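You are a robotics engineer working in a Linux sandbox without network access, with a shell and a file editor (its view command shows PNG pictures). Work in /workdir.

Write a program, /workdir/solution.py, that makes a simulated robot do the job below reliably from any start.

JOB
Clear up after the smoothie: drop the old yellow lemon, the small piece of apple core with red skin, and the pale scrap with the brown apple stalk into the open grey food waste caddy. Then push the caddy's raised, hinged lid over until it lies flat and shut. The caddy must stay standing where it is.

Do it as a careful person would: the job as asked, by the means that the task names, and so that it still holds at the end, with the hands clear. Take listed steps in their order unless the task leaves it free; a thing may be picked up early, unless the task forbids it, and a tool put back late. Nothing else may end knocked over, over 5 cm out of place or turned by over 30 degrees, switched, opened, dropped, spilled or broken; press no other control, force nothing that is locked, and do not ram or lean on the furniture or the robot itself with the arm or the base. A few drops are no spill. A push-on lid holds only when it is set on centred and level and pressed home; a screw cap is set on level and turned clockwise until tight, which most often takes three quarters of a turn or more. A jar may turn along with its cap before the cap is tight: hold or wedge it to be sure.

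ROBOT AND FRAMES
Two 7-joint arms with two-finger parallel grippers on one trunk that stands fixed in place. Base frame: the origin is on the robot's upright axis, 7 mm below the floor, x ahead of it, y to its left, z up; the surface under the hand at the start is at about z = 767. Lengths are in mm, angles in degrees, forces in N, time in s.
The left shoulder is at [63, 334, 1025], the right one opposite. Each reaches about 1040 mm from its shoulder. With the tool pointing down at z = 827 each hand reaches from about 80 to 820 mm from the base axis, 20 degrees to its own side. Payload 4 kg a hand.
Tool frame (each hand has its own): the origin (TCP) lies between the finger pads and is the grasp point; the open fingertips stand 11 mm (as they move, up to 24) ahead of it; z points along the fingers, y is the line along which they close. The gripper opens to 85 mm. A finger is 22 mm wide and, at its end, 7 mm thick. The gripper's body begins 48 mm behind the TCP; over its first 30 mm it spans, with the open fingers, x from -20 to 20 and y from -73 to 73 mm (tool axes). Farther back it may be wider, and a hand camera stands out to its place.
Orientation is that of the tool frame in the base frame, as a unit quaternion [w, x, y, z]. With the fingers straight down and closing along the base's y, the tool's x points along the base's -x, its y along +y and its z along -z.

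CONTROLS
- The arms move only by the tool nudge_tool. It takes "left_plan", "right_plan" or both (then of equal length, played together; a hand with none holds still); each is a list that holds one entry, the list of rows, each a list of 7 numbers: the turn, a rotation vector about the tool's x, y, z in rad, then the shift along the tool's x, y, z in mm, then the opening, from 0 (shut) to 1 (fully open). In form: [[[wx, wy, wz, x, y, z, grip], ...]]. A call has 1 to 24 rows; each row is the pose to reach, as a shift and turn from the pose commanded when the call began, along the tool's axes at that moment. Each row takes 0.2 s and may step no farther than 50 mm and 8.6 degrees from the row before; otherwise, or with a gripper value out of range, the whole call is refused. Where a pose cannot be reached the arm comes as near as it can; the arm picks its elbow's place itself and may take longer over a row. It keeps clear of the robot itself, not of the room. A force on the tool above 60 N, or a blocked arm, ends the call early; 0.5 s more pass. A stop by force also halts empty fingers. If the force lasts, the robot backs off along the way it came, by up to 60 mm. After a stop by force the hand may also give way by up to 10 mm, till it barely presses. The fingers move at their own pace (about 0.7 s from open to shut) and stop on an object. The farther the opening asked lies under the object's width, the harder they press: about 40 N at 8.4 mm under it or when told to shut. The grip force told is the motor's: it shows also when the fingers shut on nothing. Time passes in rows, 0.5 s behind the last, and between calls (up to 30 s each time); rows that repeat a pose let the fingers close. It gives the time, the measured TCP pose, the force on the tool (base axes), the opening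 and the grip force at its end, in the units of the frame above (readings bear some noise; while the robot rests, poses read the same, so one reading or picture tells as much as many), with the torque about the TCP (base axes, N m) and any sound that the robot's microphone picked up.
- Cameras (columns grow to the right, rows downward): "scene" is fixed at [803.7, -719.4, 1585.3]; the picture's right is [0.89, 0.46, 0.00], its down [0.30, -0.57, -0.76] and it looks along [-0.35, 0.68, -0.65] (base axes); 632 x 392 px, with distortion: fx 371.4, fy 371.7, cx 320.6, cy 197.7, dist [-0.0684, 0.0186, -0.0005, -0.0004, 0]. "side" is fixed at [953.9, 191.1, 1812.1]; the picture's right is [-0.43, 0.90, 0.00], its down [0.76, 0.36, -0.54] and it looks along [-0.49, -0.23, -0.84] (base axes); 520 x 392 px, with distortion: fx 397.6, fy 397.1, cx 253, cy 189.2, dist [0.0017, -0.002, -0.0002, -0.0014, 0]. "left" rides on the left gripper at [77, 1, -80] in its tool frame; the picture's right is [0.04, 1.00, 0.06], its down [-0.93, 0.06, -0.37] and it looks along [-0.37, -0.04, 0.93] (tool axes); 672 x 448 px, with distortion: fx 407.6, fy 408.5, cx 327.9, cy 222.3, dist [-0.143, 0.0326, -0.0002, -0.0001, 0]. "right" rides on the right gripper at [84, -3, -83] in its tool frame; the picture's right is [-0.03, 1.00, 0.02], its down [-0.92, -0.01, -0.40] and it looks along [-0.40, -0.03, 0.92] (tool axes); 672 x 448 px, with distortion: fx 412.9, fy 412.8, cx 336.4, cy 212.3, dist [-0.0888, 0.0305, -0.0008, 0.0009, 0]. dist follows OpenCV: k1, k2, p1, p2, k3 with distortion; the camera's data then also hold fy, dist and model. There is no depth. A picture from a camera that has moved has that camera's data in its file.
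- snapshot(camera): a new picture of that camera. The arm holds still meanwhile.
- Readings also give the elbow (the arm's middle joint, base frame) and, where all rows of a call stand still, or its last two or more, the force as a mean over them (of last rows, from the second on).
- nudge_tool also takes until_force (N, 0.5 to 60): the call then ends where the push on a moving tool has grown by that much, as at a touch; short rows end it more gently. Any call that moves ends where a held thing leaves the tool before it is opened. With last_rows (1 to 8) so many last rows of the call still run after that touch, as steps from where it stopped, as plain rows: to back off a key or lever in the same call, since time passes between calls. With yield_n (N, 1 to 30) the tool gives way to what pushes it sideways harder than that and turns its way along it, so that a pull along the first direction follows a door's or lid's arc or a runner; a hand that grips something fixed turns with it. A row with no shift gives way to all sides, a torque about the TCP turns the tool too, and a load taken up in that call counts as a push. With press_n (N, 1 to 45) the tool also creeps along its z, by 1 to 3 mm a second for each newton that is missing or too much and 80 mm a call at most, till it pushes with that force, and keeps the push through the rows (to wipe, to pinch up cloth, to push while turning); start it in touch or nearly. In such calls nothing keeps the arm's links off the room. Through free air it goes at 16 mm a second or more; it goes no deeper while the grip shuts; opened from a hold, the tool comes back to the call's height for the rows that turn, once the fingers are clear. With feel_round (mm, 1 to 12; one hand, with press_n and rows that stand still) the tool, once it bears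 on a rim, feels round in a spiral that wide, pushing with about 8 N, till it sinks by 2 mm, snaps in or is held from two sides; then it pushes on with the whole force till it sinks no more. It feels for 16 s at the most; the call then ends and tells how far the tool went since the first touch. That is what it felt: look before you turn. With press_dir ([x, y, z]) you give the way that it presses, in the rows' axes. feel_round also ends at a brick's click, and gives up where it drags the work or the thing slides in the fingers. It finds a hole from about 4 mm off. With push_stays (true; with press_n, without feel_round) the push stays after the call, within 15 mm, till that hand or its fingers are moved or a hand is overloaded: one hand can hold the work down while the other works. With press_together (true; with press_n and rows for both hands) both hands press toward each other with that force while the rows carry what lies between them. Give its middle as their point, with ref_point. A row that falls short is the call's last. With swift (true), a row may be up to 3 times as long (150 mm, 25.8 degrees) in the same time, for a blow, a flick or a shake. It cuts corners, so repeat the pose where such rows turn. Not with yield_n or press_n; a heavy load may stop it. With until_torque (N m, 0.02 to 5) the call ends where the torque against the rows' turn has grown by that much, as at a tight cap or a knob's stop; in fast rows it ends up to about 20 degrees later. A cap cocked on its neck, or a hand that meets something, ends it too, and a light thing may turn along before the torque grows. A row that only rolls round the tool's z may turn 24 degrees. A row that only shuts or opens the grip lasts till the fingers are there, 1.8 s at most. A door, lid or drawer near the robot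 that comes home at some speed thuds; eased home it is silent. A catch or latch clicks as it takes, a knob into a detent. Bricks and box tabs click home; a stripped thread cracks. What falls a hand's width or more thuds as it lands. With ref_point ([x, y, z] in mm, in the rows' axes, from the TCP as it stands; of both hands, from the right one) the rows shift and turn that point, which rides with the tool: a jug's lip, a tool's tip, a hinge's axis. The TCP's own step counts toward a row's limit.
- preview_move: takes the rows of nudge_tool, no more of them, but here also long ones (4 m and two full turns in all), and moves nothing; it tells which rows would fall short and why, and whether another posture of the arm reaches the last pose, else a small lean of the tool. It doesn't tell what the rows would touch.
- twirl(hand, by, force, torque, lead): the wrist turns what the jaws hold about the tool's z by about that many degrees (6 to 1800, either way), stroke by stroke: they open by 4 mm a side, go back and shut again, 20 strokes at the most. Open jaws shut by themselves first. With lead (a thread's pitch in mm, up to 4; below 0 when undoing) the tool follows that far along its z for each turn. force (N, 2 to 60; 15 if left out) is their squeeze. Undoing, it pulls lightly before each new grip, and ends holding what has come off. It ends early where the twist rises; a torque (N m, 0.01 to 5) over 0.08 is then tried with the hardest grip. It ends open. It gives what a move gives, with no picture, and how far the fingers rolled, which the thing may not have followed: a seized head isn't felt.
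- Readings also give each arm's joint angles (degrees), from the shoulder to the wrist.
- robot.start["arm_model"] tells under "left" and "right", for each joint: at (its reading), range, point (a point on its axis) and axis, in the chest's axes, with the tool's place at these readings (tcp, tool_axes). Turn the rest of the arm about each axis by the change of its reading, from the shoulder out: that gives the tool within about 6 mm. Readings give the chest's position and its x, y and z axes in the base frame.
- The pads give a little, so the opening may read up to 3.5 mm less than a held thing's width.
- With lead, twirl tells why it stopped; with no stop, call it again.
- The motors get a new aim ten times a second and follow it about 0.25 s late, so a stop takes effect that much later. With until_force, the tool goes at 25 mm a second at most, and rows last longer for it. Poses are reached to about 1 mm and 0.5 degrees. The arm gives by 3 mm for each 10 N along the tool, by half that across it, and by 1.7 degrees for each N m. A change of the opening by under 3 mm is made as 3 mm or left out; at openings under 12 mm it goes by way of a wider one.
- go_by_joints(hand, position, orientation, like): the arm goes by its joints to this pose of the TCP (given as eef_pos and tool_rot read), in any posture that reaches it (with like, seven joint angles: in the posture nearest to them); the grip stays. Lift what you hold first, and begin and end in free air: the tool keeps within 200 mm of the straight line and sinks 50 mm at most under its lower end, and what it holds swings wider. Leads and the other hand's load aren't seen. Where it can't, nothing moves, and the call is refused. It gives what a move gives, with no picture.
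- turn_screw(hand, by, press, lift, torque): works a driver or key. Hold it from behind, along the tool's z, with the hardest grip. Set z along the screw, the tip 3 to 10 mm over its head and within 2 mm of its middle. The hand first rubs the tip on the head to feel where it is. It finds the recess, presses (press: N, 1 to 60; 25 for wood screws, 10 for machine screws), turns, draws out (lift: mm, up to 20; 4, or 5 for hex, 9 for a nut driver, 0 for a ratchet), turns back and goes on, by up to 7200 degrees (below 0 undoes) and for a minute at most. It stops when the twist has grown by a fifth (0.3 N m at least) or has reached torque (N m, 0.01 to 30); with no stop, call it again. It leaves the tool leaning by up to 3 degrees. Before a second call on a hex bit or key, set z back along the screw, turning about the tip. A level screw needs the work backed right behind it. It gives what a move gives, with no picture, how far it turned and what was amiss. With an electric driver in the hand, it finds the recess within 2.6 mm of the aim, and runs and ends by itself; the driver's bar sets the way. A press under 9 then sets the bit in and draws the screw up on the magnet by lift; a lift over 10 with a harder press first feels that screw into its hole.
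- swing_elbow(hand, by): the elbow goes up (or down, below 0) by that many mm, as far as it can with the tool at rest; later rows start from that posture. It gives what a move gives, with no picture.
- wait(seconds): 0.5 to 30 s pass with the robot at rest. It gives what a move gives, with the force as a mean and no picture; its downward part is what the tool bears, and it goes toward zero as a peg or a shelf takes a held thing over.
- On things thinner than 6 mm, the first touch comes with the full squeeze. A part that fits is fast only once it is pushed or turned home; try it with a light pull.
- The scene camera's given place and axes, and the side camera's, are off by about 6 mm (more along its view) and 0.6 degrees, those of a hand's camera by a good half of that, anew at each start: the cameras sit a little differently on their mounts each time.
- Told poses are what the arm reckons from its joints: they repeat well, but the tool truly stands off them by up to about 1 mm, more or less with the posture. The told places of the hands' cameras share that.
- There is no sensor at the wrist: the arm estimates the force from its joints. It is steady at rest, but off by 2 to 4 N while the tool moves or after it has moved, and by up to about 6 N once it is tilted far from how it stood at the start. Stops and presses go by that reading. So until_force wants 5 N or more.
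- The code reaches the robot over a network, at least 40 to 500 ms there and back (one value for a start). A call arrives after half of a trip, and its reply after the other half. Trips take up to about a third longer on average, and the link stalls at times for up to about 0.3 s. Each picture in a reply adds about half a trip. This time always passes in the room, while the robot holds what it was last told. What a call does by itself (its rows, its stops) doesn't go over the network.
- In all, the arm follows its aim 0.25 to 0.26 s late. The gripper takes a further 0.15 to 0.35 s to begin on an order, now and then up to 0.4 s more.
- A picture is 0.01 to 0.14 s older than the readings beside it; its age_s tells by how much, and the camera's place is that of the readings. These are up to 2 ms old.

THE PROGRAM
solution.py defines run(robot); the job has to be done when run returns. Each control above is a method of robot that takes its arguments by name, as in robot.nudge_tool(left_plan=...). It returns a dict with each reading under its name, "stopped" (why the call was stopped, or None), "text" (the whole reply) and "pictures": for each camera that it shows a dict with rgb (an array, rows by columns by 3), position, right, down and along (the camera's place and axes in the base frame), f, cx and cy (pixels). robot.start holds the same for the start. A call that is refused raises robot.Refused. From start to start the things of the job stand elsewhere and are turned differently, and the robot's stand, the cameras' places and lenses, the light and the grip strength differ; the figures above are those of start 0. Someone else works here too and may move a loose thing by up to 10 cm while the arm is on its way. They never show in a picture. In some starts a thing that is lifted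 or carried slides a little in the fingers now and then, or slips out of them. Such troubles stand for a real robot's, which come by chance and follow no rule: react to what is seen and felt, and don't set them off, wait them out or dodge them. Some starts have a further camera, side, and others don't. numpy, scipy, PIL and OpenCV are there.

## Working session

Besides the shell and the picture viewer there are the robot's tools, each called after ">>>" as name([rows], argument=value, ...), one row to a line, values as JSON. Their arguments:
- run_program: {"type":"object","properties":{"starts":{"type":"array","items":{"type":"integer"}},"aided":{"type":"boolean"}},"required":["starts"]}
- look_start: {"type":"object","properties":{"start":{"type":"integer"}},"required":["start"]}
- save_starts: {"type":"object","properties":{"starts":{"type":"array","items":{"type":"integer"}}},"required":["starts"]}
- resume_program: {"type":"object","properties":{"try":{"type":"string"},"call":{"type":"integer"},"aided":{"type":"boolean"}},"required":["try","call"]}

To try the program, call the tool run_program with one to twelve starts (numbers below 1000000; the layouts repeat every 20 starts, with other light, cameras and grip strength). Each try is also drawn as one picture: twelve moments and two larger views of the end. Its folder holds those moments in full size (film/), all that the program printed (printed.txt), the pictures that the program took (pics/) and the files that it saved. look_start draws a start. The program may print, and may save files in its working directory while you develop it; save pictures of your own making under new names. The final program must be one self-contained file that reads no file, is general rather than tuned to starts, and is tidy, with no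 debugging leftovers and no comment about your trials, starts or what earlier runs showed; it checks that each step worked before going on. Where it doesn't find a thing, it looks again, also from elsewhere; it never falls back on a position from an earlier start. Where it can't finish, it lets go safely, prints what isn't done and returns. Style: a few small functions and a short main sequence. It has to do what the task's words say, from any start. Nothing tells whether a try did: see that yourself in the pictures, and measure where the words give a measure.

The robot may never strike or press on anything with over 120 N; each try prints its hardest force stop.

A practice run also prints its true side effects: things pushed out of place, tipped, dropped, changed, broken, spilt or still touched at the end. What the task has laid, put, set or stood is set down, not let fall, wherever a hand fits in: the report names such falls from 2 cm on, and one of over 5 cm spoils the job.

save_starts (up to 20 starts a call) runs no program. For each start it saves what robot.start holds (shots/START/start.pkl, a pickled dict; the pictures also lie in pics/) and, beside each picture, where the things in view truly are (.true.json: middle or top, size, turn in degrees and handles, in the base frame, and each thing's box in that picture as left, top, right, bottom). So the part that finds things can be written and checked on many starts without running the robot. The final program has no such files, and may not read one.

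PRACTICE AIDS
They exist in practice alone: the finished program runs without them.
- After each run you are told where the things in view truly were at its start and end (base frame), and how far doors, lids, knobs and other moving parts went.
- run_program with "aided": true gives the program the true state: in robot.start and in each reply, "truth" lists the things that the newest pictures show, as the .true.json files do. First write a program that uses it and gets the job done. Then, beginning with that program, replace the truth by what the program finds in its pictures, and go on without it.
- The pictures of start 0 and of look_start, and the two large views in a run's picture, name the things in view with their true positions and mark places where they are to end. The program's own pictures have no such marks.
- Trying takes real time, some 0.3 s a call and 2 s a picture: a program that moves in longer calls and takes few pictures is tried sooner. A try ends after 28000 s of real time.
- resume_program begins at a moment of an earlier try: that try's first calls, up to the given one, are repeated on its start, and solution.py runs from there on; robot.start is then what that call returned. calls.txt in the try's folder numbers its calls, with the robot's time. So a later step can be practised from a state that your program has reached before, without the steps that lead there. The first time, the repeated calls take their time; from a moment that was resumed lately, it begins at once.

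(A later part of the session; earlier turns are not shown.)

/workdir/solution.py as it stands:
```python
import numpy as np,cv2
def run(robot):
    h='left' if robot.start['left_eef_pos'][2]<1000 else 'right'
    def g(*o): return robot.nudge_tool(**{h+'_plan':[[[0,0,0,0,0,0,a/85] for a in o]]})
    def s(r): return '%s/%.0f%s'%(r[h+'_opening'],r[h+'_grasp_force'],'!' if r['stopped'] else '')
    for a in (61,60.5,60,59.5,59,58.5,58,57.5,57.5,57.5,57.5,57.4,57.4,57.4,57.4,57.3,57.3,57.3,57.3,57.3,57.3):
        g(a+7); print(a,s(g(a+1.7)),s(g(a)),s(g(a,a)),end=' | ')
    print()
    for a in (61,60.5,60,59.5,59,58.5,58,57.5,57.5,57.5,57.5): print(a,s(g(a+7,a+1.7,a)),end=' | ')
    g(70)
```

```bash
cd /workdir/dev && cat p5_plan.py p7_debug.py build.sh
```

```text
# ---------------------------------------------------------------- planning

ROUGH_TABLE, CLUTTER_HEIGHT, TALLEST = 767.0, 120.0, 425.0
SWINGS = np.array([0, -30, 30, -60, 60]) * DEG


@dataclass
class Scene:
    """What is known of the table and what stands on it."""
    robot: object
    arms: list
    table: float = ROUGH_TABLE
    cup: np.ndarray = None
    caddy: Caddy = None
    board: np.ndarray = None
    items: dict = field(default_factory=dict)
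    undone: set = field(default_factory=lambda: {LEMON, CORE, STALK, LID})

    def other(self, arm):
        return self.arms[arm is self.arms[0]]

    def distance(self, points):
        """Signed distance to the tall things; until they are found, to where any of them could be."""
        if self.caddy is None:
            return corner_distance(280 - points[..., 0], points[..., 2] - self.table - TALLEST)
        return np.minimum(self.caddy.distance(points), cup_distance(self.cup, points))

    def clearance(self, arm, joints, hand, other_joints=None):
        """For each posture, the arm's least gap to caddy, cup and other arm (waiting, unless told otherwise)."""
        centres, radii = arm.balls(joints, hand)
        gaps = self.distance(centres)
        other = self.other(arm)
        elbow, wrist, tcp, _ = other.forward(other.lookouts[-1] if other_joints is None else other_joints)
        for point in (elbow, (elbow + wrist) / 2, wrist, 0.3 * wrist + 0.7 * tcp):
            gaps = np.minimum(gaps, norm(centres - point) - 120)
        return (gaps - radii).min(-1)


@dataclass
class Reach:
    """A straight stroke of the tool, from a posture in free air to the place of the work."""
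    cost: float
    joints: np.ndarray
    begin: np.ndarray
    end: np.ndarray
    axes: np.ndarray


def best_reach(scene, arm, begin, end, axes, cost, hand, least_gap, end_scene=None):
    """The cheapest of many strokes that the arm can follow with room to spare, or None.

    With `end_scene` the stroke changes the scene, so only its two ends have to be clear.
    """
    index, swing = combinations(np.arange(len(cost)), SWINGS)
    joints = arm.inverse(end[index], axes[index], swing)
    index, swing = index[within_range(joints)], swing[within_range(joints)]
    order = np.argsort(cost[index] + 0.5 * abs(swing))
    best = None
    for batch in np.array_split(order, len(order) // 1500 + 1):
        i, base = index[batch], cost[index[batch]] + 0.5 * abs(swing[batch])
        if not len(i) or best and best.cost < base[0]:
            break
        joints = arm.inverse(np.linspace(begin[i], end[i], 6), axes[i], swing[batch])
        if end_scene:
            gaps = np.array([scene.clearance(arm, joints[0], hand), end_scene.clearance(arm, joints[-1], hand)])
        else:
            gaps = scene.clearance(arm, joints, hand)
        fine = within_range(joints).all(0) & (np.ptp(joints, axis=0).max(-1) < 50 * DEG) & (gaps.min(0) > least_gap)
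        total = (base + (np.maximum(35 - gaps.min(0), 0) / 15) ** 2 + (np.maximum(45 - gaps[0], 0) / 30) ** 2
                 + 0.15 * abs(joints[0] - arm.joints).max(-1) + 3 * np.maximum(28 * DEG - joints[..., 3].min(0), 0))
        k = np.where(fine, total, np.inf).argmin()
        if fine[k] and (best is None or total[k] < best.cost):
            best = Reach(total[k], joints[0, k], begin[i[k]], end[i[k]], axes[i[k]])
    return best


def jaw_opening(item):
    return WIDEST if item.name == LEMON else 56.0


def plan_grasp(scene, arm, item):
    """Take the item across its narrow side, or else end to end, with the hand as upright as it can be."""
    rolls = [0, -12, 12, -24, 24] if item.name == LEMON else [0]
    twist, pitch, roll, steep = combinations(np.arange(0, 360, 5) * DEG, np.arange(-30, 63, 3) * DEG,
                                             np.array(rolls) * DEG, [1, 0])
    yaw, askew = item.axis + twist, np.arcsin(abs(np.sin(twist))) / DEG
    axes = turn(2, yaw) @ turn(1, -pitch) @ turn(0, roll) * [1, -1, -1]
    cost = (askew / {LEMON: 12, CORE: 10, STALK: 20}[item.name]) ** 2
    middle = np.mean(item.extremes(yaw), 0)
    if item.name == LEMON:
        end = item.spot + UP * np.maximum(30, tip_depth(axes, 60) + 7)[:, None]
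    else:
        cost = np.minimum(cost, 9 + ((90 - askew) / 10) ** 2)
        # the fingertips' lowest corner goes to the scrap's middle; an upright hand is centred on it
        corner = axes @ [0, 0, fingertip(15)] - 11 * np.sign(pitch)[:, None] * axes[..., 0]
        behind = np.sign(pitch) * np.interp(abs(pitch) / DEG, [0, 10, 20, 35, 50], [11, 6, 1, -1, -2.5])
        behind += (askew < 45) * (middle * heading(yaw)).sum(-1)
        end = item.spot + middle - corner - heading(yaw) * behind[:, None]
    cost += (pitch / (36 * DEG)) ** 2 + (roll / (18 * DEG)) ** 2 + 0.1 * (1 - steep)
    begin = end + 125 * unit(steep[:, None] * UP - axes[..., 2])
    return best_reach(scene, arm, begin, end, axes, cost, hand_balls(jaw_opening(item)), 7)


def release_opening(name):
    return 74.0 if name == LEMON else 50.0


def plan_drop(scene, arm, name):
    """Lower the item into the caddy, as deep as the hand fits."""
    caddy = scene.caddy
    x, y, depth, yaw, tilt, toward = combinations(
        [-30, -10, 10], [-30, 0, 30], [70, 45, 20, 0], np.arange(0, 360, 22.5) * DEG + caddy.yaw,
        np.arange(0, 50, 8) * DEG, np.arange(-60, 61, 30) * DEG + bearing(caddy.foot - arm.shoulder))
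    end = caddy.to_base(xyz(x, y, caddy.HEIGHT - depth))
    begin = caddy.to_base(xyz(x, y, caddy.HEIGHT + 85))
    cost = (70 - depth) / 70 + (tilt / (45 * DEG)) ** 2 + np.hypot(x, y) / 100
    return best_reach(scene, arm, begin, end, tool_axes(yaw, tilt, toward), cost,
                      hand_balls(release_opening(name), name), 16)


def cost_of(reach):
    return reach.cost if reach else 100.0


def plan_set_down(scene, arm, item, grasp, next_arm):
    """Lay the item on a bare spot of the board, placed and turned to suit the arm that takes it next."""
    spots = scene.board
    for other in scene.items.values():
        if other.name != item.name:
            spots = spots[norm(spots - other.spot) > 75]
    awkward = norm(spots - next_arm.shoulder) + 2 * np.maximum(110 - scene.distance(spots + 150 * UP), 0)
    plans, tried = [], []
    for spot in spots[np.argsort(awkward)]:
        if len(tried) > 2 and plans or any(norm(spot - t) < 40 for t in tried):
            continue
        tried.append(spot)
        angle = np.arange(-180, 180, 10) * DEG
        askew = np.sin(bearing(grasp.axes[:, 0]) + angle - bearing(spot - next_arm.shoulder))
        end = spot + turn(2, angle) @ (grasp.end - item.spot)
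        reach = best_reach(scene, arm, end + 30 * UP, end, turn(2, angle) @ grasp.axes, 4 * askew ** 2,
                           hand_balls(jaw_opening(item)), 12)
        if reach:
            laid = replace(item, spot=spot, outline=item.outline @ grasp.axes @ reach.axes.T, on_board=True)
            plans.append((reach.cost + cost_of(plan_grasp(scene, next_arm, laid)), reach, laid))
    if not plans:
        raise Trouble("no bare spot on the board is within reach")
    return min(plans, key=lambda plan: plan[0])[1:]


def plan_look(scene, arm, spot):
    """Hold the hand's camera over the spot, with nothing in between."""
    yaw, slant, distance = combinations(np.arange(0, 360, 15) * DEG, np.arange(-15, 50, 5) * DEG, [330, 400, 480, 600])
    lens = spot - distance[:, None] * tool_axes(yaw, slant, yaw)[..., 2]
    axes = tool_axes(yaw, slant + arm.lens_pitch - 5 * DEG, yaw)
    hidden = scene.distance(np.linspace(spot, lens, 40)).min(0) < 15
    cost = (slant / (25 * DEG)) ** 2 + distance / 150 + 5 * hidden
    tcp = lens - axes @ arm.lens
    return best_reach(scene, arm, tcp, tcp, axes, cost, hand_balls(WIDEST), 30)


def plan_push(scene, arm):
    """Push the back of the lid near its top with the shut fingers, so that it goes over."""
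    caddy = scene.caddy
    across, yaw, tilt, toward = combinations([0, -50, 50], np.arange(0, 360, 30) * DEG + caddy.yaw,
                                             np.arange(0, 71, 7) * DEG, np.arange(0, 360, 15) * DEG)
    axes = tool_axes(yaw, tilt, toward)
    goal = max(caddy.lid - 30 * DEG, 8 * DEG)
    begin = caddy.to_base(caddy.on_lid(caddy.lid, 158, across, 70))
    end = caddy.to_base(caddy.on_lid(goal, 158, across, 20))
    cost = abs(across) / 200 + (tilt / (60 * DEG)) ** 2 + 0.5 * axes[..., 2] @ heading(caddy.yaw)
    return best_reach(scene, arm, *(tip - fingertip(0) * axes[..., 2] for tip in (begin, end)), axes, cost,
                      hand_balls(0), 15, replace(scene, caddy=replace(caddy, lid=goal - 12 * DEG)))


def plan_press(scene, arm):
    """Come down on the lowered lid, near its catch but over the caddy's foot, so that nothing tips."""
    yaw, tilt = combinations(np.arange(0, 360, 10) * DEG, np.arange(0, 50, 4) * DEG)
    axes = tool_axes(yaw, tilt, yaw)
    corner = axes @ [0, 0, fingertip(0)] - 11 * np.sign(tilt)[:, None] * axes[..., 0]
    end = scene.caddy.to_base(Caddy.on_lid(0, 145, 0, 10)) - corner
    return best_reach(scene, arm, end + 90 * UP, end + 35 * UP, axes, (tilt / (30 * DEG)) ** 2, hand_balls(0), 10)


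def plan_route(scene, arm, goal):
    """Postures on the way to `goal` that keep clear of everything, found by refining random detours."""
    hand, other_joints = hand_balls(arm.opening, arm.load), scene.other(arm).joints
    least_gap = min(25, scene.clearance(arm, np.array([arm.joints, goal]), hand, other_joints).min() - 4)

    def judge(vias):
        corners = np.concatenate([0 * vias[:, :1] + arm.joints, vias, 0 * vias[:, :1] + goal], 1)
        joints = np.linspace(corners[:, :-1], corners[:, 1:], 16, axis=2).reshape(len(vias), -1, 7)
        gaps = scene.clearance(arm, joints, hand, other_joints)
        _, wrist, tcp, _ = arm.forward(joints)
        height = np.minimum(tcp[..., 2], wrist[..., 2] - 120) - scene.table
        floor = min(CLUTTER_HEIGHT, height[0, 0] - 10, height[0, -1] - 10)
        cruise = min(CLUTTER_HEIGHT + 40, max(height[0, 0], height[0, -1]))
        risk = (np.maximum(65 - gaps, 0) / 15) ** 2 + (np.maximum(cruise - height, 0) / 30) ** 2
        if arm.load:
            risk += np.maximum(110 - norm((tcp - scene.cup)[..., :2]), 0) / 20 + np.maximum(height - 200, 0) / 200
        steps = norm(np.diff(tcp, axis=1)) + 100 * norm(np.diff(joints, axis=1))
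        fault = np.maximum(least_gap - gaps.min(1), 0) + np.maximum(floor - height.min(1), 0)
        return (steps * (1 + (risk[:, 1:] + risk[:, :-1]) / 2)).sum(1) + 300 * fault, fault

    straight = np.linspace(arm.joints, goal, 4)[None, 1:3]
    (straight_cost,), (straight_fault,) = judge(straight)
    random = np.random.default_rng(0)
    kept = straight
    for spread in np.geomspace(0.5, 0.04, 12):
        noise = random.normal(size=(250, 2, 7)) + random.normal(size=(250, 1, 7))
        noise *= spread * random.random((250, 1, 1)) * [1, 1, 0.5, 1, 0.5, 1, 0.7]
        vias = np.concatenate([kept, np.clip(random.choice(kept, 250) + noise, JOINT_LOW, JOINT_HIGH)])
        cost, fault = judge(vias)
        kept = vias[np.argsort(cost)[:12]]
    if not straight_fault and straight_cost < 1.15 * cost.min():
        return [goal]
    if fault[cost.argmin()] > 2:
        raise Trouble(f"no clear way for the {arm.name} arm")
    return [*kept[0], goal]




# ---- development wrapper
import pickle as _pk, time as _time, traceback as _tb, sys as _sys
_run = run
class _Spy:
    def __init__(s, robot):
        s.r = robot; s.start = robot.start; s.Refused = robot.Refused; s.log = open('log.txt', 'w'); s.pics = []; s.clock = 0; s.last = robot.start
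    def __getattr__(s, n):
        def call(**k):
            f = _sys._getframe(1); st = []; sc = None
            while f and f.f_code.co_name != 'run': st.append(f.f_code.co_name); sc = f.f_locals.get('scene', sc); f = f.f_back
            st = '>'.join(x for x in st[::-1] if x not in ('nudge', 'throw_away', 'take_view', 'swing_to', 'slide', 'clear_up', 'carry', 'shut_lid', 'look', 'look_again'))
            try: r = getattr(s.r, n)(**k)
            except s.r.Refused as e: print(s.clock, st, 'REFUSED', e, file=s.log); raise
            tr = {t['name']: t for t in r.get('truth', [])}
            if n == 'snapshot':
                s.pics.append(dict(cam=k['camera'], pic=r['pictures'][k['camera']], where=st, truth=tr, read={a: b for a, b in s.last.items() if a not in ('pictures', 'truth')},
                    scene=sc and dict(table=sc.table, cup=sc.cup, caddy=sc.caddy and dict(vars(sc.caddy)), items={a: dict(vars(b)) for a, b in sc.items.items()})))
                print('   pic', len(s.pics) - 1, k['camera'], st, {a[-10:]: tr[a]['centre'] for a in (LEMON, CORE, STALK) if a in tr}, file=s.log)
            else:
                h = k.get('hand') or ('left' if 'left_plan' in k else 'right'); s.clock = r['clock']; s.last = r
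                ex = [l[:90] for l in r['text'].split('\n') if not l.startswith(('left_', 'right_', 'chest', 'clock')) and 'joints allow' not in l]
                dq = '' if 'like' not in k else 'dq%.0f' % abs(np.array(k['like']) - r[h + '_joint angles']).max()
                print('%.0f' % s.clock, h[0], st, np.round(r[h + '_eef_pos'], 1).tolist(), dq, 'f', np.round(r[h + '_ft_force']).astype(int).tolist(), 'o', r[h + '_opening'], r[h + '_grasp_force'], *ex, file=s.log)
            s.log.flush()
            return r
        return call
def _wrap(name, show):
    fn = globals()[name]
    def w(*a, **k):
        r = fn(*a, **k); print('   #', name, show(r, *a), file=_spy.log); return r
    w.__code__ = w.__code__.replace(co_name='nudge'); globals()[name] = w
def _it(sc): return {n[-10:]: (i.spot.round().tolist(), int(i.area)) for n, i in sc.items.items()}
def _cd(c): return c.foot.round(1).tolist(), round(c.yaw / DEG), round(float(c.scale), 3)
def _re(r, sc, arm, *a): return arm.name, r and ('%.2f' % r.cost, 'tilt', round(np.arccos(-r.axes[2, 2] * .99999) / DEG), r.end.round().tolist(), (r.joints / DEG).round().astype(int).tolist())
_wrap('take_stock', lambda r, sc, *a: (sc.table, sc.cup.tolist(), _cd(sc.caddy), _it(sc)))
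_wrap('find_table', lambda r, *a: r)
_wrap('fit_caddy', lambda r, *a: (round(float(r[0])), _cd(r[1])))
_wrap('sight_near', lambda r, *a: r and (r.name[-10:], r.spot.round(1).tolist(), int(r.area), 'axis', round(r.axis / DEG), 'w %.1f' % r.width(r.axis)))
_wrap('find_lid', lambda r, *a: round(r / DEG, 1))
_wrap('plan_set_down', lambda r, *a: _re(r[0], *a))
for _n in ('plan_grasp', 'plan_drop', 'plan_push', 'plan_press'): _wrap(_n, _re)
def run(robot):
    global _spy
    _spy = _Spy(robot); t = _time.time()
    try: _run(_spy)
    except Exception: print(_tb.format_exc()[-900:])
    _pk.dump((robot.start, _spy.pics), open('views.pkl', 'wb'))
    print('clock %.0f real %.0f cpu %.0f pics %d' % (_spy.clock, _time.time() - t, _time.process_time(), len(_spy.pics)))
#!/bin/sh
cd /workdir/dev
cat p1_base.py p2_see.py p3_items.py p4_arm.py p5_plan.py p6_job.py > ../solution.py
[ "$1" = final ] || cat p7_debug.py >> ../solution.py
python3 -c "import runpy;runpy.run_path('../solution.py')" && wc -l ../solution.py
```

```bash
cd /workdir/dev && cat p6_job.py; cat common.py; cat x3.py
```

```text
# ---------------------------------------------------------------- moving and looking around

ATTEMPTS = 8


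def move_to(scene, arm, joints):
    here, there = (arm.balls(q, hand_balls(WIDEST))[0] for q in (arm.joints, joints))
    if norm(there - here).max() > 20:
        for posture in plan_route(scene, arm, joints):
            arm.swing_to(posture)


def approach(scene, arm, reach, purpose):
    """Bring the tool to the beginning of a planned stroke."""
    if reach is None:
        raise Trouble(f"the {arm.name} arm has no way to {purpose}")
    move_to(scene, arm, reach.joints)
    arm.go(reach.begin, reach.axes)
    return reach


def withdraw(scene):
    """Draw both hands back to where they wait, and open them if they are empty."""
    for arm in sorted(scene.arms, key=lambda a: a.tcp[2]):
        if arm.tcp[2] < scene.table + 70:
            if not arm.load and arm.grip < 45:
                arm.set_grip(45)
            arm.slide(arm.tcp + 50 * unit(UP - arm.axes[:, 2]))
        move_to(scene, arm, arm.lookouts[-1])
        if not arm.load and arm.grip < WIDEST:
            arm.set_grip(WIDEST)


def tour(scene, arm):
    """The arm's views from all its lookouts."""
    views = []
    for lookout in arm.lookouts:
        move_to(scene, arm, lookout)
        views.append(arm.look())
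    return views


def aim_at(scene, spot):
    """Bring a hand's camera over the spot; gives that arm, or None if neither gets there."""
    looks = {arm: plan_look(scene, arm, spot) for arm in scene.arms}
    arm = min(looks, key=lambda a: cost_of(looks[a]))
    return looks[arm] and approach(scene, arm, looks[arm], "look") and arm


def items_in(scene, view, **region):
    """The items that a view shows outside the caddy and the cup."""
    finders = (find_lemons, find_scraps) if view.on_hand else (find_lemons,)
    return [item for find in finders for item in find(view, scene.table, **region) if not scene.caddy.holds(item.spot)
            and in_sight(view, item.spot + item.outline, scene.distance).mean() > 0.7]


def note_items(scene, views):
    """Keep the sightings that most views bear out. Off the board, a scrap counts only while one is missing."""
    found = [item for view in views for item in items_in(scene, view)]
    groups = [[i for i in found if norm(i.spot - item.spot) < 15 and (i.name == LEMON) == (item.name == LEMON)]
              for item in found]
    kept = []
    for group in sorted(groups, key=lambda g: -sum(1 + 2 * i.on_board for i in g)):
        item = sorted(group, key=lambda i: i.area)[len(group) // 2]
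        sure = item.name == LEMON or any(i.on_board for i in group) or sum(i.alone for i in group) > 1
        if sure and all(norm(item.spot - k.spot) > 22 for k in kept):
            kept.append(item)
    wanted = [name for name in (CORE, STALK) if name in scene.undone]
    scraps = [item for item in kept if item.name != LEMON]
    scraps = sorted(scraps[:len(wanted)] + [i for i in scraps[len(wanted):2] if i.on_board], key=lambda i: -i.area)
    names = (CORE, STALK) if len(scraps) == 2 else wanted if len(wanted) == 1 else [i.name for i in scraps]
    scene.items = {name: replace(item, name=name) for name, item in zip(names, scraps)}
    scene.items.update((LEMON, item) for item in kept[::-1] if item.name == LEMON)


def take_stock(scene, views=None):
    """Find the cup, the caddy and the items in the given views, or else in new ones from all lookouts."""
    views = (views or [view for arm in scene.arms for view in tour(scene, arm)]) + [take_view(scene.robot, "scene")]
    scene.cup = find_cup(views, scene.table)
    score, caddy = fit_caddy(views, rim_candidates(views, scene.table) + [scene.caddy] * bool(scene.caddy))
    if score < 100:
        raise Trouble("the open caddy is not seen")
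    scene.caddy = caddy
    note_items(scene, views)


def survey(scene):
    """Lift both hands over everything, and find the table and all that stands on it."""
    views = {arm: [arm.look(scene.robot.start["pictures"][arm.name])] for arm in scene.arms}
    for arm in scene.arms:
        arm.slide(xyz(*arm.tcp[:2], max(arm.tcp[2], scene.table + TALLEST + 40)))
    withdraw(scene)
    for arm in scene.arms:
        views[arm] += tour(scene, arm)
        arm.calibrate(views[arm])
    views = sum(views.values(), [])
    scene.table = find_table(views)
    grid = level_grid(surface(scene.table, True), 5)
    scene.board = grid[shrunk(grown(sum(view.sample(view.blue, grid) for view in views) > 1.5, 5), 12)]
    take_stock(scene, views)


def caddy_has_moved(scene):
    """Check the caddy's place in new pictures from where the cameras are."""
    views, old = [arm.look() for arm in scene.arms] + [take_view(scene.robot, "scene")], scene.caddy
    guesses = [replace(old, foot=c.foot, yaw=c.yaw) for c in rim_candidates(views, scene.table)
               if norm(c.foot - old.foot) < 150 and np.cos(c.yaw - old.yaw) > 0.7]
    _, new = fit_caddy(views, [old, *guesses], resize=False)
    return norm(new.foot - old.foot) > 15 or np.cos(new.yaw - old.yaw) < np.cos(8 * DEG)


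def approach_caddy(scene, arm, plan, purpose):
    """Go to the beginning of a stroke at the caddy; if the caddy has been moved, find it and plan anew."""
    reach = approach(scene, arm, plan(scene, arm), purpose)
    if caddy_has_moved(scene):
        move_to(scene, arm, arm.lookouts[-1])
        take_stock(scene, tour(scene, scene.other(arm)) + [arm.look()])
        reach = approach(scene, arm, plan(scene, arm), purpose)
    return reach


def sight_near(scene, arm, name, spot):
    """The item as a new picture shows it near the spot, or None."""
    rivals = [i.spot for i in scene.items.values() if i.name != name]
    found = [i for i in items_in(scene, arm.look(), centre=spot[:2], half=(200, 200))
             if (i.name == LEMON) == (name == LEMON) and all(norm(i.spot - rival) > 18 for rival in rivals)
             and (i.on_board or i.alone or norm(i.spot - spot) < 20)]
    return replace(min(found, key=lambda i: norm(i.spot - spot) + 60 * (i.name != name)), name=name) if found else None


def search(scene, name, last_place):
    """Look for an item from all lookouts, then closely round its last place; tells whether it is found."""
    take_stock(scene)
    for spot in xyz(*last_place[:2], scene.table) + [0 * UP, *heading(np.arange(0, 360, 60) * DEG) * 200]:
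        if name not in scene.items and (arm := aim_at(scene, spot)):
            item = sight_near(scene, arm, name, spot)
            scene.items.update({name: item} if item else {})
            withdraw(scene)
    return name in scene.items


# ---------------------------------------------------------------- throwing things away

def line_up(scene, arm, name):
    """Bring the open jaws just over the item, following it if it is moved; gives the grasp."""
    def look_again():
        old = scene.items[name]
        new = sight_near(scene, arm, name, old.spot)
        if new is None:
            raise Lost(f"the {name} is not where it was", old.spot)
        scene.items[name] = new
        return new.spot - old.spot

    shift = None
    for _ in range(ATTEMPTS):
        grasp = approach(scene, arm, plan_grasp(scene, arm, scene.items[name]), f"take the {name}")
        if shift is None or norm(shift) > 20:
            shift = look_again()
            continue
        arm.grip = min(jaw_opening(scene.items[name]) + 10, WIDEST)
        arm.go(grasp.end + (70 if name == LEMON else 40) * unit(grasp.begin - grasp.end))
        shift = look_again()
        if norm(shift) < 9:
            return replace(grasp, end=grasp.end + shift)
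        arm.go(grasp.begin)
    raise Trouble(f"the {name} does not lie still")


def pick_up(scene, arm, name, choosy):
    """Take the item and lift it a little; gives the grasp as it was made."""
    grasp = line_up(scene, arm, name)
    width = scene.items[name].width(bearing(grasp.axes[:, 0]))
    if name == LEMON:
        arm.slide(grasp.end, grasp.axes, step=5, until_force=8)
    else:
        arm.grip = max(width + 16, 34)
        arm.slide(grasp.end + 20 * UP, grasp.axes, step=5, until_force=8)
        arm.slide(grasp.end - 14 * UP, grasp.axes, step=2, until_force=6)
    if norm(arm.tcp - grasp.end) > 12:
        raise Trouble(f"the fingers did not come down beside the {name}")
    if not arm.grip_gently(width + 3, max((0.8 * width - 2) * (1 if choosy and name != STALK else 0.5), 4.5)):
        raise Trouble(f"the fingers got no good hold of the {name}")
    grasp, arm.load = replace(grasp, end=arm.tcp), name
    arm.go(arm.tcp + 10 * UP, step=2)
    arm.go(grasp.end + 0.25 * (grasp.begin - grasp.end), step=8)
    return grasp


def release(arm):
    opening, arm.load = max(release_opening(arm.load), arm.opening + 14), None
    arm.set_grip(opening)


def set_down(scene, arm, item, grasp, next_arm):
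    reach, laid = plan_set_down(scene, arm, item, grasp, next_arm)
    if not item.on_board:
        move_to(scene, arm, grasp.joints)
    approach(scene, arm, reach, f"set down the {item.name}")
    arm.slide(reach.end - 4 * UP, step=2, until_force=5)
    release(arm)
    scene.items[item.name] = laid


def drop(scene, arm):
    reach = approach_caddy(scene, arm, partial(plan_drop, name=arm.load), "reach into the caddy")
    if arm.slide(reach.end, step=7, until_force=8):
        arm.slide(arm.tcp + 15 * UP)
    scene.items.pop(arm.load, None)
    scene.undone.discard(arm.load)
    release(arm)
    arm.slide(reach.begin)


def carry(scene, name, attempt):
    """Take the item to the caddy or, if it lies awkwardly, to a place from which that is easier."""
    grasps = {arm: cost_of(plan_grasp(scene, arm, scene.items[name])) for arm in scene.arms}
    drops = {arm: cost_of(plan_drop(scene, arm, name)) for arm in scene.arms}
    taker, dropper = min(grasps, key=grasps.get), min(drops, key=drops.get)
    single = min(scene.arms, key=lambda arm: grasps[arm] + drops[arm])
    direct = grasps[single] + drops[single] < 0.4 * grasps[taker] + drops[dropper] + 2.2 + 0.5 * attempt
    arm = single if direct else taker
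    grasp = pick_up(scene, arm, name, choosy=direct and attempt < ATTEMPTS / 2)
    item = scene.items[name]
    try:
        if direct:
            arm.go(grasp.begin)
            drop(scene, arm)
    finally:
        if arm.load:
            set_down(scene, arm, item, grasp, dropper)


def throw_away(scene, name):
    """Get the item into the caddy, finding and taking it again if it is moved or slips."""
    last_place = scene.board.mean(0)
    for attempt in range(ATTEMPTS):
        if name not in scene.undone or name not in scene.items and not search(scene, name, last_place):
            return
        try:
            carry(scene, name, attempt)
        except (Trouble, scene.robot.Refused) as trouble:
            print(f"Trying again, as {trouble}.")
            if isinstance(trouble, Lost):
                scene.items.pop(name, None)
                last_place = trouble.place
        withdraw(scene)


def clear_up(scene):
    """Throw the items away in their order, and look that none is left lying."""
    for _ in range(2):
        for name in (LEMON, CORE, STALK):
            throw_away(scene, name)
        take_stock(scene)
        scene.undone.update(scene.items)
        if not scene.items:
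            return


# ---------------------------------------------------------------- the lid

def push_lid(scene):
    """Push the lid over its balance, and see how far it has gone."""
    arm = min(scene.arms, key=lambda a: cost_of(plan_push(scene, a)))
    arm.set_grip(0)
    push = approach_caddy(scene, arm, plan_push, "get behind the lid")
    arm.slide(push.end, step=6, until_force=10)
    arm.slide(push.begin)
    withdraw(scene)
    from_aside = [a.look() for a in scene.arms] + [take_view(scene.robot, "scene")]
    scene.caddy.lid = find_lid((aim_at(scene, scene.caddy.mouth) or arm).look(), from_aside, scene.caddy)
    withdraw(scene)


def press_lid(scene):
    """Press the lowered lid ever harder till its catch clicks; tells whether it has."""
    arm = min(scene.arms, key=lambda a: cost_of(plan_press(scene, a)))
    arm.set_grip(0)
    press = approach(scene, arm, plan_press(scene, arm), "press the lid")
    arm.go(press.end)
    touched = arm.slide(press.end - 50 * UP, step=2, until_force=6)
    for force in (10, 16, 24, 33, 44) if touched else ():
        arm.nudge(np.zeros((8, 6)), press_n=force, press_dir=(-UP @ arm.axes).tolist())
        if any("click" in a.heard for a in scene.arms):
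            scene.undone.discard(LID)
            break
    arm.slide(press.begin)
    withdraw(scene)


def shut_lid(scene):
    for _ in range(ATTEMPTS // 2):
        if scene.caddy.lid > 12 * DEG:
            push_lid(scene)
        elif LID in scene.undone:
            press_lid(scene)


# ---------------------------------------------------------------- the job

def let_go(scene):
    """After a failure, lower what a hand still holds onto what lies under it, and draw the hands back."""
    with suppress(Trouble, scene.robot.Refused):
        for arm in scene.arms:
            if arm.load:
                start = arm.tcp
                arm.slide(xyz(*start[:2], scene.table), until_force=6)
                release(arm)
                arm.slide(start)
        withdraw(scene)


def run(robot):
    scene = Scene(robot, [Arm(robot, "left"), Arm(robot, "right")])
    try:
        survey(scene)
        clear_up(scene)
        shut_lid(scene)
    except (Trouble, robot.Refused) as trouble:
        print(f"Stopped, as {trouble}.")
        let_go(scene)
    for name in sorted(scene.undone):
        print("Not done: the lid is not known to be shut." if name == LID else
              f"Not done: the {name} is not known to be in the caddy.")
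import pickle,json,glob,numpy as np,cv2
def load(i): return pickle.load(open(f'/workdir/shots/{i}/start.pkl','rb'))
def truth(i):
    T={}
    for f in glob.glob(f'/workdir/shots/{i}/pics/*.true.json'):
        for t in json.load(open(f))['things']:
            T.setdefault(t['name'],t)
    return T
from scipy.spatial.transform import Rotation as Rot
def proj(p,P):
    P=np.asarray(P,float); d=P-np.array(p['position'])
    z=d@np.array(p['along']); x=d@np.array(p['right'])/z; y=d@np.array(p['down'])/z
    k1,k2,p1,p2,k3=p['dist']; r2=x*x+y*y; g=1+k1*r2+k2*r2*r2+k3*r2**3
    return np.stack([p['f']*(x*g+2*p1*x*y+p2*(r2+2*x*x))+p['cx'],p['fy']*(y*g+p1*(r2+2*y*y)+2*p2*x*y)+p['cy']],-1)
def Rq(q): return Rot.from_quat([q[1],q[2],q[3],q[0]]).as_matrix()
def gam(im,g=0.6): return (255*(im/255.)**g).astype(np.uint8)
def views(i):
    f=glob.glob(f'/workdir/runs/00[78]_start{i}/views.pkl')[0]; return pickle.load(open(f,'rb'))
def gt(i):
    """true layout: caddy x,y,back heading(rad),scale,table z"""
    T=truth(i%20); T2=truth(i%20+20); T2.update(T); T3=views(i%20+40)[1]; T3.update(T2); T=T3
    z0=T['lemon']['foot_top_z'][0]; lid=T['food waste caddy lid']; ax=np.array(lid['axis']); back=np.array([ax[1],-ax[0]]); back/=np.linalg.norm(back)
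    s=(lid['pivot'][2]-z0)/188.5; c=np.array(lid['pivot'][:2])-94.3*s*back
    return np.array([*c,np.arctan2(back[1],back[0]),s,z0]),T
import types
def src(n=5): return ''.join(open('/workdir/dev/'+f).read() for f in ['p1_base.py','p2_see.py','p3_items.py','p4_arm.py','p5_plan.py','p6_job.py'][:n])
def old_views(i,g):
    V,_=views(i+40); W={}
    for n,p in V.items():
        c={'R':'right','L':'left'}.get(n[0],n.strip('0')); W[n]=g['View'](c,p,g['colour_cast'](V['0'+c]))
    return W
def run_views(d,g):
    """views of a try: list of (View, record)"""
    start,P=pickle.load(open(glob.glob(f'/workdir/runs/{d}/views.pkl')[-1],'rb')); out=[]
    rb=types.SimpleNamespace(start=start); arms={n:g['Arm'](rb,n) for n in ('left','right')}
    first={n:a.look(start['pictures'][n]) for n,a in arms.items()}
    for r in P:
        if len(out)==6:
            arms['left'].calibrate([first['left']]+[v for v,_ in out[:3]]); arms['right'].calibrate([first['right']]+[v for v,_ in out[3:6]]); g['ARMS']=arms; g['FIRST']=list(first.values())
        if r['cam'] in arms: arms[r['cam']].note(r['read']); out.append((arms[r['cam']].look(r['pic']),r))
        else: out.append((g['take_view'](rb,r['cam'],r['pic']),r))
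    return out
def sheet(tiles,cols,out='a.png'):
    tiles=list(tiles)
    while len(tiles)%cols: tiles.append(tiles[0]*0)
    cv2.imwrite(out,np.vstack([np.hstack(tiles[i:i+cols]) for i in range(0,len(tiles),cols)])[:,:,::-1])
import numpy as np,cv2
def run(robot):
    h='left' if robot.start['left_eef_pos'][2]<1000 else 'right'
    def g(*o): return robot.nudge_tool(**{h+'_plan':[[[0,0,0,0,0,0,a/85] for a in o]]})
    def s(r): return '%s/%.0f%s'%(r[h+'_opening'],r[h+'_grasp_force'],'!' if r['stopped'] else '')
    for a in (61,60.5,60,59.5,59,58.5,58,57.5,57.5,57.5,57.5,57.4,57.4,57.4,57.4,57.3,57.3,57.3,57.3,57.3,57.3):
        g(a+7); print(a,s(g(a+1.7)),s(g(a)),s(g(a,a)),end=' | ')
    print()
    for a in (61,60.5,60,59.5,59,58.5,58,57.5,57.5,57.5,57.5): print(a,s(g(a+7,a+1.7,a)),end=' | ')
    g(70)
```

```bash
cd /workdir/dev && ./build.sh && cat lg && cat ../runs/012_start106/printed.txt && wc -l ../runs/012_start106/log.txt && grep -v move_to ../runs/012_start106/log.txt | cut -c1-210 | sed -n 1,150p
```

```text
1229 ../solution.py
#!/bin/sh
# lg rundir from to
sed 's/{.*}//; s/the commanded pose.*//; s/the force on the tool changed by as much as was asked/touch/' /workdir/runs/$1/log.txt | sed -n "${2:-1},${3:-9999}p" | cut -c1-${4:-170}
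Trying again, as stopped in row 1 (right hand): the held thing left the tool; the commanded pose is now the measured one.
Trying again, as the lemon is not where it was.
Trying again, as the apple core scrap is not where it was.
Trying again, as the apple core scrap is not where it was.
Trying again, as the fingers got no good hold of the apple core scrap.
Trying again, as the fingers got no good hold of the apple core scrap.
Trying again, as the fingers got no good hold of the apple core scrap.
Trying again, as the fingers got no good hold of the apple core scrap.
Trying again, as the right arm has no way to take the apple core scrap.
Trying again, as the apple stalk scrap is not where it was.
Trying again, as the apple stalk scrap is not where it was.
Trying again, as the apple stalk scrap is not where it was.
Trying again, as the apple stalk scrap is not where it was.
Trying again, as the apple stalk scrap is not where it was.
Trying again, as the apple stalk scrap is not where it was.
Trying again, as the apple stalk scrap is not where it was.
Stopped, as the lemon slipped out of the fingers.
Not done: the apple core scrap is not known to be in the caddy.
Not done: the apple stalk scrap is not known to be in the caddy.
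Not done: the lemon is not known to be in the caddy.
Not done: the lid is not known to be shut.
clock 1642 real 2360 cpu 334 pics 112
742 ../runs/012_start106/log.txt
2 l survey [373.7, 335.1, 1232.2]  f [0, 2, -1] o 85.2 0.1
3 r survey [269.8, -260.8, 1266.7]  f [0, 0, 0] o 85.2 0.0
   pic 0 left survey>tour {}
   pic 1 left survey>tour {}
   pic 2 left survey>tour {}
   pic 3 right survey>tour {}
   pic 4 right survey>tour {}
   pic 5 right survey>tour {}
   # find_table 756.0
   pic 6 scene survey>take_stock {}
   # fit_caddy (356, ([626.4, -332.6, 756.0], 71, 1.035))
   # take_stock (np.float64(756.0), [780.0, 250.0, 756.0], ([626.4, -332.6, 756.0], 71, 1.035), {'core scrap': ([896.0, 46.0, 763.0], 408), 'talk scrap': ([983.0, 124.0, 763.0], 164), 'lemon': ([535.0, -145.0, 
   # plan_grasp ('left', ('1.59', 'tilt', 29, [535.0, -145.0, 791.0], [-27, 48, 0, 68, -33, 62, -64]))
   # plan_grasp ('right', ('1.48', 'tilt', 29, [535.0, -145.0, 791.0], [36, 58, 0, 47, -18, 99, -15]))
   # plan_drop ('left', ('4.94', 'tilt', 48, [594.0, -332.0, 950.0], [-62, 57, 0, 35, 38, 55, 124]))
   # plan_drop ('right', ('1.42', 'tilt', 8, [623.0, -342.0, 929.0], [-5, 33, 0, 63, 7, 81, 80]))
   # plan_grasp ('right', ('1.48', 'tilt', 29, [535.0, -145.0, 791.0], [36, 58, 0, 47, -18, 99, -15]))
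106 r pick_up>line_up>approach>go [551.0, -86.3, 899.5]  f [0, 1, 1] o 85.2 0.1
   pic 7 right pick_up>line_up>sight_near {}
   # sight_near ('lemon', [538.9, -142.9, 756.0], 3142, 'axis', 45, 'w 52.3')
   # plan_grasp ('right', ('1.23', 'tilt', 29, [539.0, -143.0, 791.0], [35, 60, 0, 41, -17, 103, -13]))
111 r pick_up>line_up>approach>go [559.8, -85.3, 899.7]  f [1, 2, 2] o 85.2 0.0
112 r pick_up>line_up>go [549.8, -110.4, 852.8]  f [2, 4, 3] o 85.2 0.1
   pic 8 right pick_up>line_up>sight_near {}
   # sight_near ('lemon', [538.7, -144.1, 756.0], 2751, 'axis', 37, 'w 51.7')
117 r pick_up [538.7, -144.1, 790.2]  f [1, 3, 2] o 85.2 0.2
119 r pick_up>grip_gently>set_grip [538.9, -143.7, 790.6]  f [1, 3, 2] o 55.2 0.0
121 r pick_up>grip_gently>set_grip [538.9, -143.5, 791.2]  f [0, 3, 5] o 50.5 33.2
122 r pick_up>go [538.8, -143.6, 791.3]  f [1, 3, 0] o 52.8 3.0 stopped in row 1 (right hand): the held thing left the tool; the commanded pose is now the
124 r withdraw [542.8, -131.6, 839.6]  f [-1, 1, 0] o 52.8 3.4
   # plan_grasp ('left', ('1.83', 'tilt', 32, [539.0, -144.0, 791.0], [-25, 54, 0, 57, -34, 73, -58]))
   # plan_grasp ('right', ('1.72', 'tilt', 32, [539.0, -144.0, 791.0], [34, 67, 0, 29, -17, 112, -13]))
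   # plan_drop ('left', ('4.94', 'tilt', 48, [594.0, -332.0, 950.0], [-62, 57, 0, 35, 38, 55, 124]))
   # plan_drop ('right', ('1.42', 'tilt', 8, [623.0, -342.0, 929.0], [-5, 33, 0, 63, 7, 81, 80]))
   # plan_grasp ('right', ('1.72', 'tilt', 32, [539.0, -144.0, 791.0], [34, 67, 0, 29, -17, 112, -13]))
156 r pick_up>line_up>approach>go [566.5, -83.9, 896.6]  f [0, 2, 1] o 52.8 2.9
   pic 9 right pick_up>line_up>sight_near {}
   # sight_near None
   pic 10 left search>take_stock>tour {}
   pic 11 left search>take_stock>tour {}
   pic 12 left search>take_stock>tour {}
   pic 13 right search>take_stock>tour {}
   pic 14 right search>take_stock>tour {}
   pic 15 right search>take_stock>tour {}
   pic 16 scene search>take_stock {}
   # fit_caddy (283, ([626.0, -332.0, 756.0], 431, 1.036))
   # take_stock (np.float64(756.0), [778.0, 248.0, 756.0], ([626.0, -332.0, 756.0], 431, 1.036), {'core scrap': ([896.0, 46.0, 763.0], 408), 'talk scrap': ([983.0, 124.0, 763.0], 164)})
240 l search>aim_at>approach>go [567.1, -90.8, 976.0]  f [-1, 2, -1] o 85.2 0.1
   pic 17 left search>sight_near {}
   # sight_near None
258 l search>aim_at>approach>go [709.6, -116.1, 979.9]  f [0, 2, -1] o 85.2 0.0
   pic 18 left search>sight_near {}
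   # sight_near None
276 l search>aim_at>approach>go [648.0, 68.8, 979.3]  f [0, 2, -1] o 85.2 0.1
   pic 19 left search>sight_near {}
   # sight_near None
293 l search>aim_at>approach>go [447.1, 68.7, 979.7]  f [0, 0, 0] o 85.2 0.0
   pic 20 left search>sight_near {}
   # sight_near None
310 r search>aim_at>approach>go [337.8, -189.0, 979.6]  f [2, -1, -2] o 52.8 3.0
   pic 21 right search>sight_near {}
   # sight_near None
325 r search>aim_at>approach>go [415.6, -355.7, 979.3]  f [1, 2, -2] o 52.8 2.4
   pic 22 right search>sight_near {}
   # sight_near None
342 r search>aim_at>approach>go [626.6, -359.7, 978.9]  f [1, -1, -2] o 52.8 3.2
   pic 23 right search>sight_near {}
   # sight_near None
   # plan_grasp ('left', ('11.19', 'tilt', 42, [894.0, 44.0, 788.0], [-31, 65, 0, 38, 38, 52, -63]))
   # plan_grasp ('right', ('10.59', 'tilt', 42, [894.0, 44.0, 788.0], [26, 60, 0, 49, -7, 30, 10]))
   # plan_drop ('left', ('4.20', 'tilt', 48, [593.0, -332.0, 950.0], [-62, 56, 0, 36, 38, 55, -55]))
   # plan_drop ('right', ('1.32', 'tilt', 8, [623.0, -342.0, 929.0], [-5, 33, 0, 63, 7, 81, 80]))
   # plan_grasp ('right', ('10.59', 'tilt', 42, [894.0, 44.0, 788.0], [26, 60, 0, 49, -7, 30, 10]))
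368 r pick_up>line_up>approach>go [852.0, 27.1, 904.2]  f [2, 2, -2] o 52.8 2.7
   pic 24 right pick_up>line_up>sight_near {}
   # sight_near None
   pic 25 left search>take_stock>tour {}
   pic 26 left search>take_stock>tour {}
   pic 27 left search>take_stock>tour {}
   pic 28 right search>take_stock>tour {}
   pic 29 right search>take_stock>tour {}
   pic 30 right search>take_stock>tour {}
   pic 31 scene search>take_stock {}
   # fit_caddy (282, ([626.4, -332.5, 756.0], 71, 1.037))
   # take_stock (np.float64(756.0), [778.0, 250.0, 756.0], ([626.4, -332.5, 756.0], 71, 1.037), {'core scrap': ([897.0, 46.0, 763.0], 411), 'talk scrap': ([983.0, 125.0, 763.0], 171)})
   # plan_grasp ('left', ('10.95', 'tilt', 45, [894.0, 45.0, 788.0], [-32, 64, 0, 43, 44, 49, -70]))
   # plan_grasp ('right', ('10.62', 'tilt', 42, [895.0, 45.0, 788.0], [27, 61, 0, 47, -15, 32, 22]))
   # plan_drop ('left', ('4.21', 'tilt', 48, [594.0, -332.0, 950.0], [-62, 57, 0, 35, 37, 55, -56]))
   # plan_drop ('right', ('1.32', 'tilt', 8, [623.0, -342.0, 929.0], [-5, 33, 0, 63, 7, 81, 80]))
   # plan_grasp ('right', ('10.62', 'tilt', 42, [895.0, 45.0, 788.0], [27, 61, 0, 47, -15, 32, 22]))
456 r pick_up>line_up>approach>go [851.4, 32.4, 904.9]  f [2, 1, -1] o 52.8 2.7
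   pic 32 right pick_up>line_up>sight_near {}
   # sight_near None
   pic 33 left search>take_stock>tour {}
   pic 34 left search>take_stock>tour {}
   pic 35 left search>take_stock>tour {}
   pic 36 right search>take_stock>tour {}
   pic 37 right search>take_stock>tour {}
   pic 38 right search>take_stock>tour {}
   pic 39 scene search>take_stock {}
   # fit_caddy (277, ([626.4, -332.4, 756.0], 71, 1.038))
   # take_stock (np.float64(756.0), [780.0, 250.0, 756.0], ([626.4, -332.4, 756.0], 71, 1.038), {'core scrap': ([892.0, 46.0, 763.0], 414), 'talk scrap': ([979.0, 125.0, 763.0], 163)})
   # plan_grasp ('left', ('10.02', 'tilt', 33, [891.0, 49.0, 789.0], [-14, 63, 0, 36, -15, 51, 28]))
   # plan_grasp ('right', ('10.69', 'tilt', 39, [888.0, 42.0, 789.0], [32, 63, -30, 44, 45, 42, -28]))
   # plan_drop ('left', ('4.20', 'tilt', 48, [594.0, -332.0, 950.0], [-62, 57, 0, 35, 38, 55, -56]))
   # plan_drop ('right', ('1.32', 'tilt', 8, [623.0, -342.0, 929.0], [-5, 33, 0, 63, 7, 81, 80]))
   # plan_grasp ('left', ('10.02', 'tilt', 33, [891.0, 49.0, 789.0], [-14, 63, 0, 36, -15, 51, 28]))
540 l pick_up>line_up>approach>go [862.3, 69.7, 909.1]  f [-1, 1, -1] o 85.2 0.0
   pic 40 left pick_up>line_up>sight_near {}
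   # sight_near ('core scrap', [900.4, 42.7, 763.0], 435, 'axis', -70, 'w 19.8')
   # plan_grasp ('left', ('11.12', 'tilt', 45, [899.0, 41.0, 788.0], [-32, 64, 0, 42, 43, 48, -68]))
552 l pick_up>line_up>approach>go [852.2, 29.6, 903.5]  f [-1, 0, -2] o 85.2 0.0
554 l pick_up>line_up>go [883.7, 37.7, 825.0]  f [0, 0, -1] o 66.5 0.1
   pic 41 left pick_up>line_up>sight_near {}
   # sight_near ('core scrap', [900.6, 42.9, 763.0], 406, 'axis', -59, 'w 19.0')
557 l pick_up [899.3, 40.9, 807.3]  f [-1, 1, -1] o 44.5 0.0
561 l pick_up [899.3, 40.5, 779.9]  f [-1, -1, 1] o 44.5 0.0 stopped in row 17 (left hand): the force on the tool changed by as much as was asked; the 
563 l pick_up>grip_gently>set_grip [899.0, 41.0, 781.0]  f [-2, 0, 2] o 32.5 1.2
565 l pick_up>grip_gently>set_grip [898.8, 40.7, 781.4]  f [-2, 0, 2] o 26.8 0.8
566 l pick_up>grip_gently>set_grip [898.6, 40.2, 781.5]  f [-2, 0, 3] o 24.8 0.8
568 l pick_up>grip_gently>set_grip [899.1, 40.7, 781.5]  f [-2, 0, 3] o 22.8 5.9
569 l pick_up>grip_gently>set_grip [898.8, 41.0, 781.5]  f [-2, 1, 3] o 22.5 19.4
572 l pick_up>go [898.8, 41.3, 790.4]  f [-2, 1, -1] o 22.5 19.3
573 l pick_up>go [887.0, 38.1, 810.9]  f [0, 1, -1] o 22.5 19.4
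   # plan_grasp ('right', ('4.54', 'tilt', 42, [805.0, -1.0, 788.0], [41, 72, 0, 22, -42, 77, 82]))
   # plan_grasp ('right', ('7.29', 'tilt', 54, [811.0, 41.0, 786.0], [47, 73, 0, 29, -56, 72, 92]))
   # plan_grasp ('right', ('10.31', 'tilt', 30, [850.0, -17.0, 789.0], [28, 61, -30, 44, 40, 53, -29]))
   # plan_set_down ('left', ('0.05', 'tilt', 45, [809.0, -7.0, 782.0], [-38, 74, 0, 37, 49, 56, -87]))
578 l set_down>approach>go [808.8, -7.0, 810.9]  f [-1, 1, 0] o 22.5 19.0
583 l set_down [809.7, -6.7, 782.0]  f [-1, 0, 3] o 22.5 18.9
585 l set_down>release>set_grip [809.6, -6.7, 781.9]  f [0, 0, -1] o 50.0 0.0
587 l withdraw [790.8, -14.8, 824.3]  f [0, 0, 0] o 50.0 0.1
604 l withdraw>set_grip [400.1, 539.3, 1339.3]  f [-1, 2, -1] o 85.2 0.1
   # plan_grasp ('left', ('0.66', 'tilt', 24, [809.0, -5.0, 789.0], [-19, 62, 0, 32, -13, 65, 34]))
   # plan_grasp ('right', ('4.54', 'tilt', 42, [805.0, -1.0, 788.0], [41, 72, 0, 22, -42, 77, 82]))
   # plan_drop ('left', ('4.20', 'tilt', 48, [594.0, -332.0, 950.0], [-62, 57, 0, 35, 38, 55, -56]))
   # plan_drop ('right', ('1.32', 'tilt', 8, [623.0, -342.0, 929.0], [-5, 33, 0, 63, 7, 81, 80]))
   # plan_grasp ('left', ('0.66', 'tilt', 24, [809.0, -5.0, 789.0], [-19, 62, 0, 32, -13, 65, 34]))
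619 l pick_up>line_up>approach>go [792.0, 14.4, 911.8]  f [-2, 2, -1] o 85.2 0.2
   pic 42 left pick_up>line_up>sight_near {}
   # sight_near ('core scrap', [822.5, -3.6, 763.0], 436, 'axis', -64, 'w 20.1')
   # plan_grasp ('left', ('1.02', 'tilt', 30, [821.0, -2.0, 789.0], [-15, 63, 0, 34, -23, 62, 52]))
624 l pick_up>line_up>approach>go [804.5, 25.4, 910.2]  f [0, 1, 0] o 85.2 0.0
626 l pick_up>line_up>go [814.6, 6.0, 829.0]  f [-2, 1, -1] o 66.0 0.1
   pic 43 left pick_up>line_up>sight_near {}
   # sight_near ('core scrap', [822.5, -4.0, 763.0], 440, 'axis', -64, 'w 20.5')
629 l pick_up [820.0, -2.0, 807.4]  f [0, 1, 1] o 37.2 0.1
633 l pick_up [822.6, -3.4, 782.4]  f [-2, 3, 5] o 37.2 0.0
635 l pick_up>grip_gently>set_grip [823.4, -3.2, 783.4]  f [-1, 2, 5] o 24.5 0.8
637 l pick_up>grip_gently>set_grip [822.4, -4.1, 783.4]  f [-1, 2, 6] o 20.5 6.6
```

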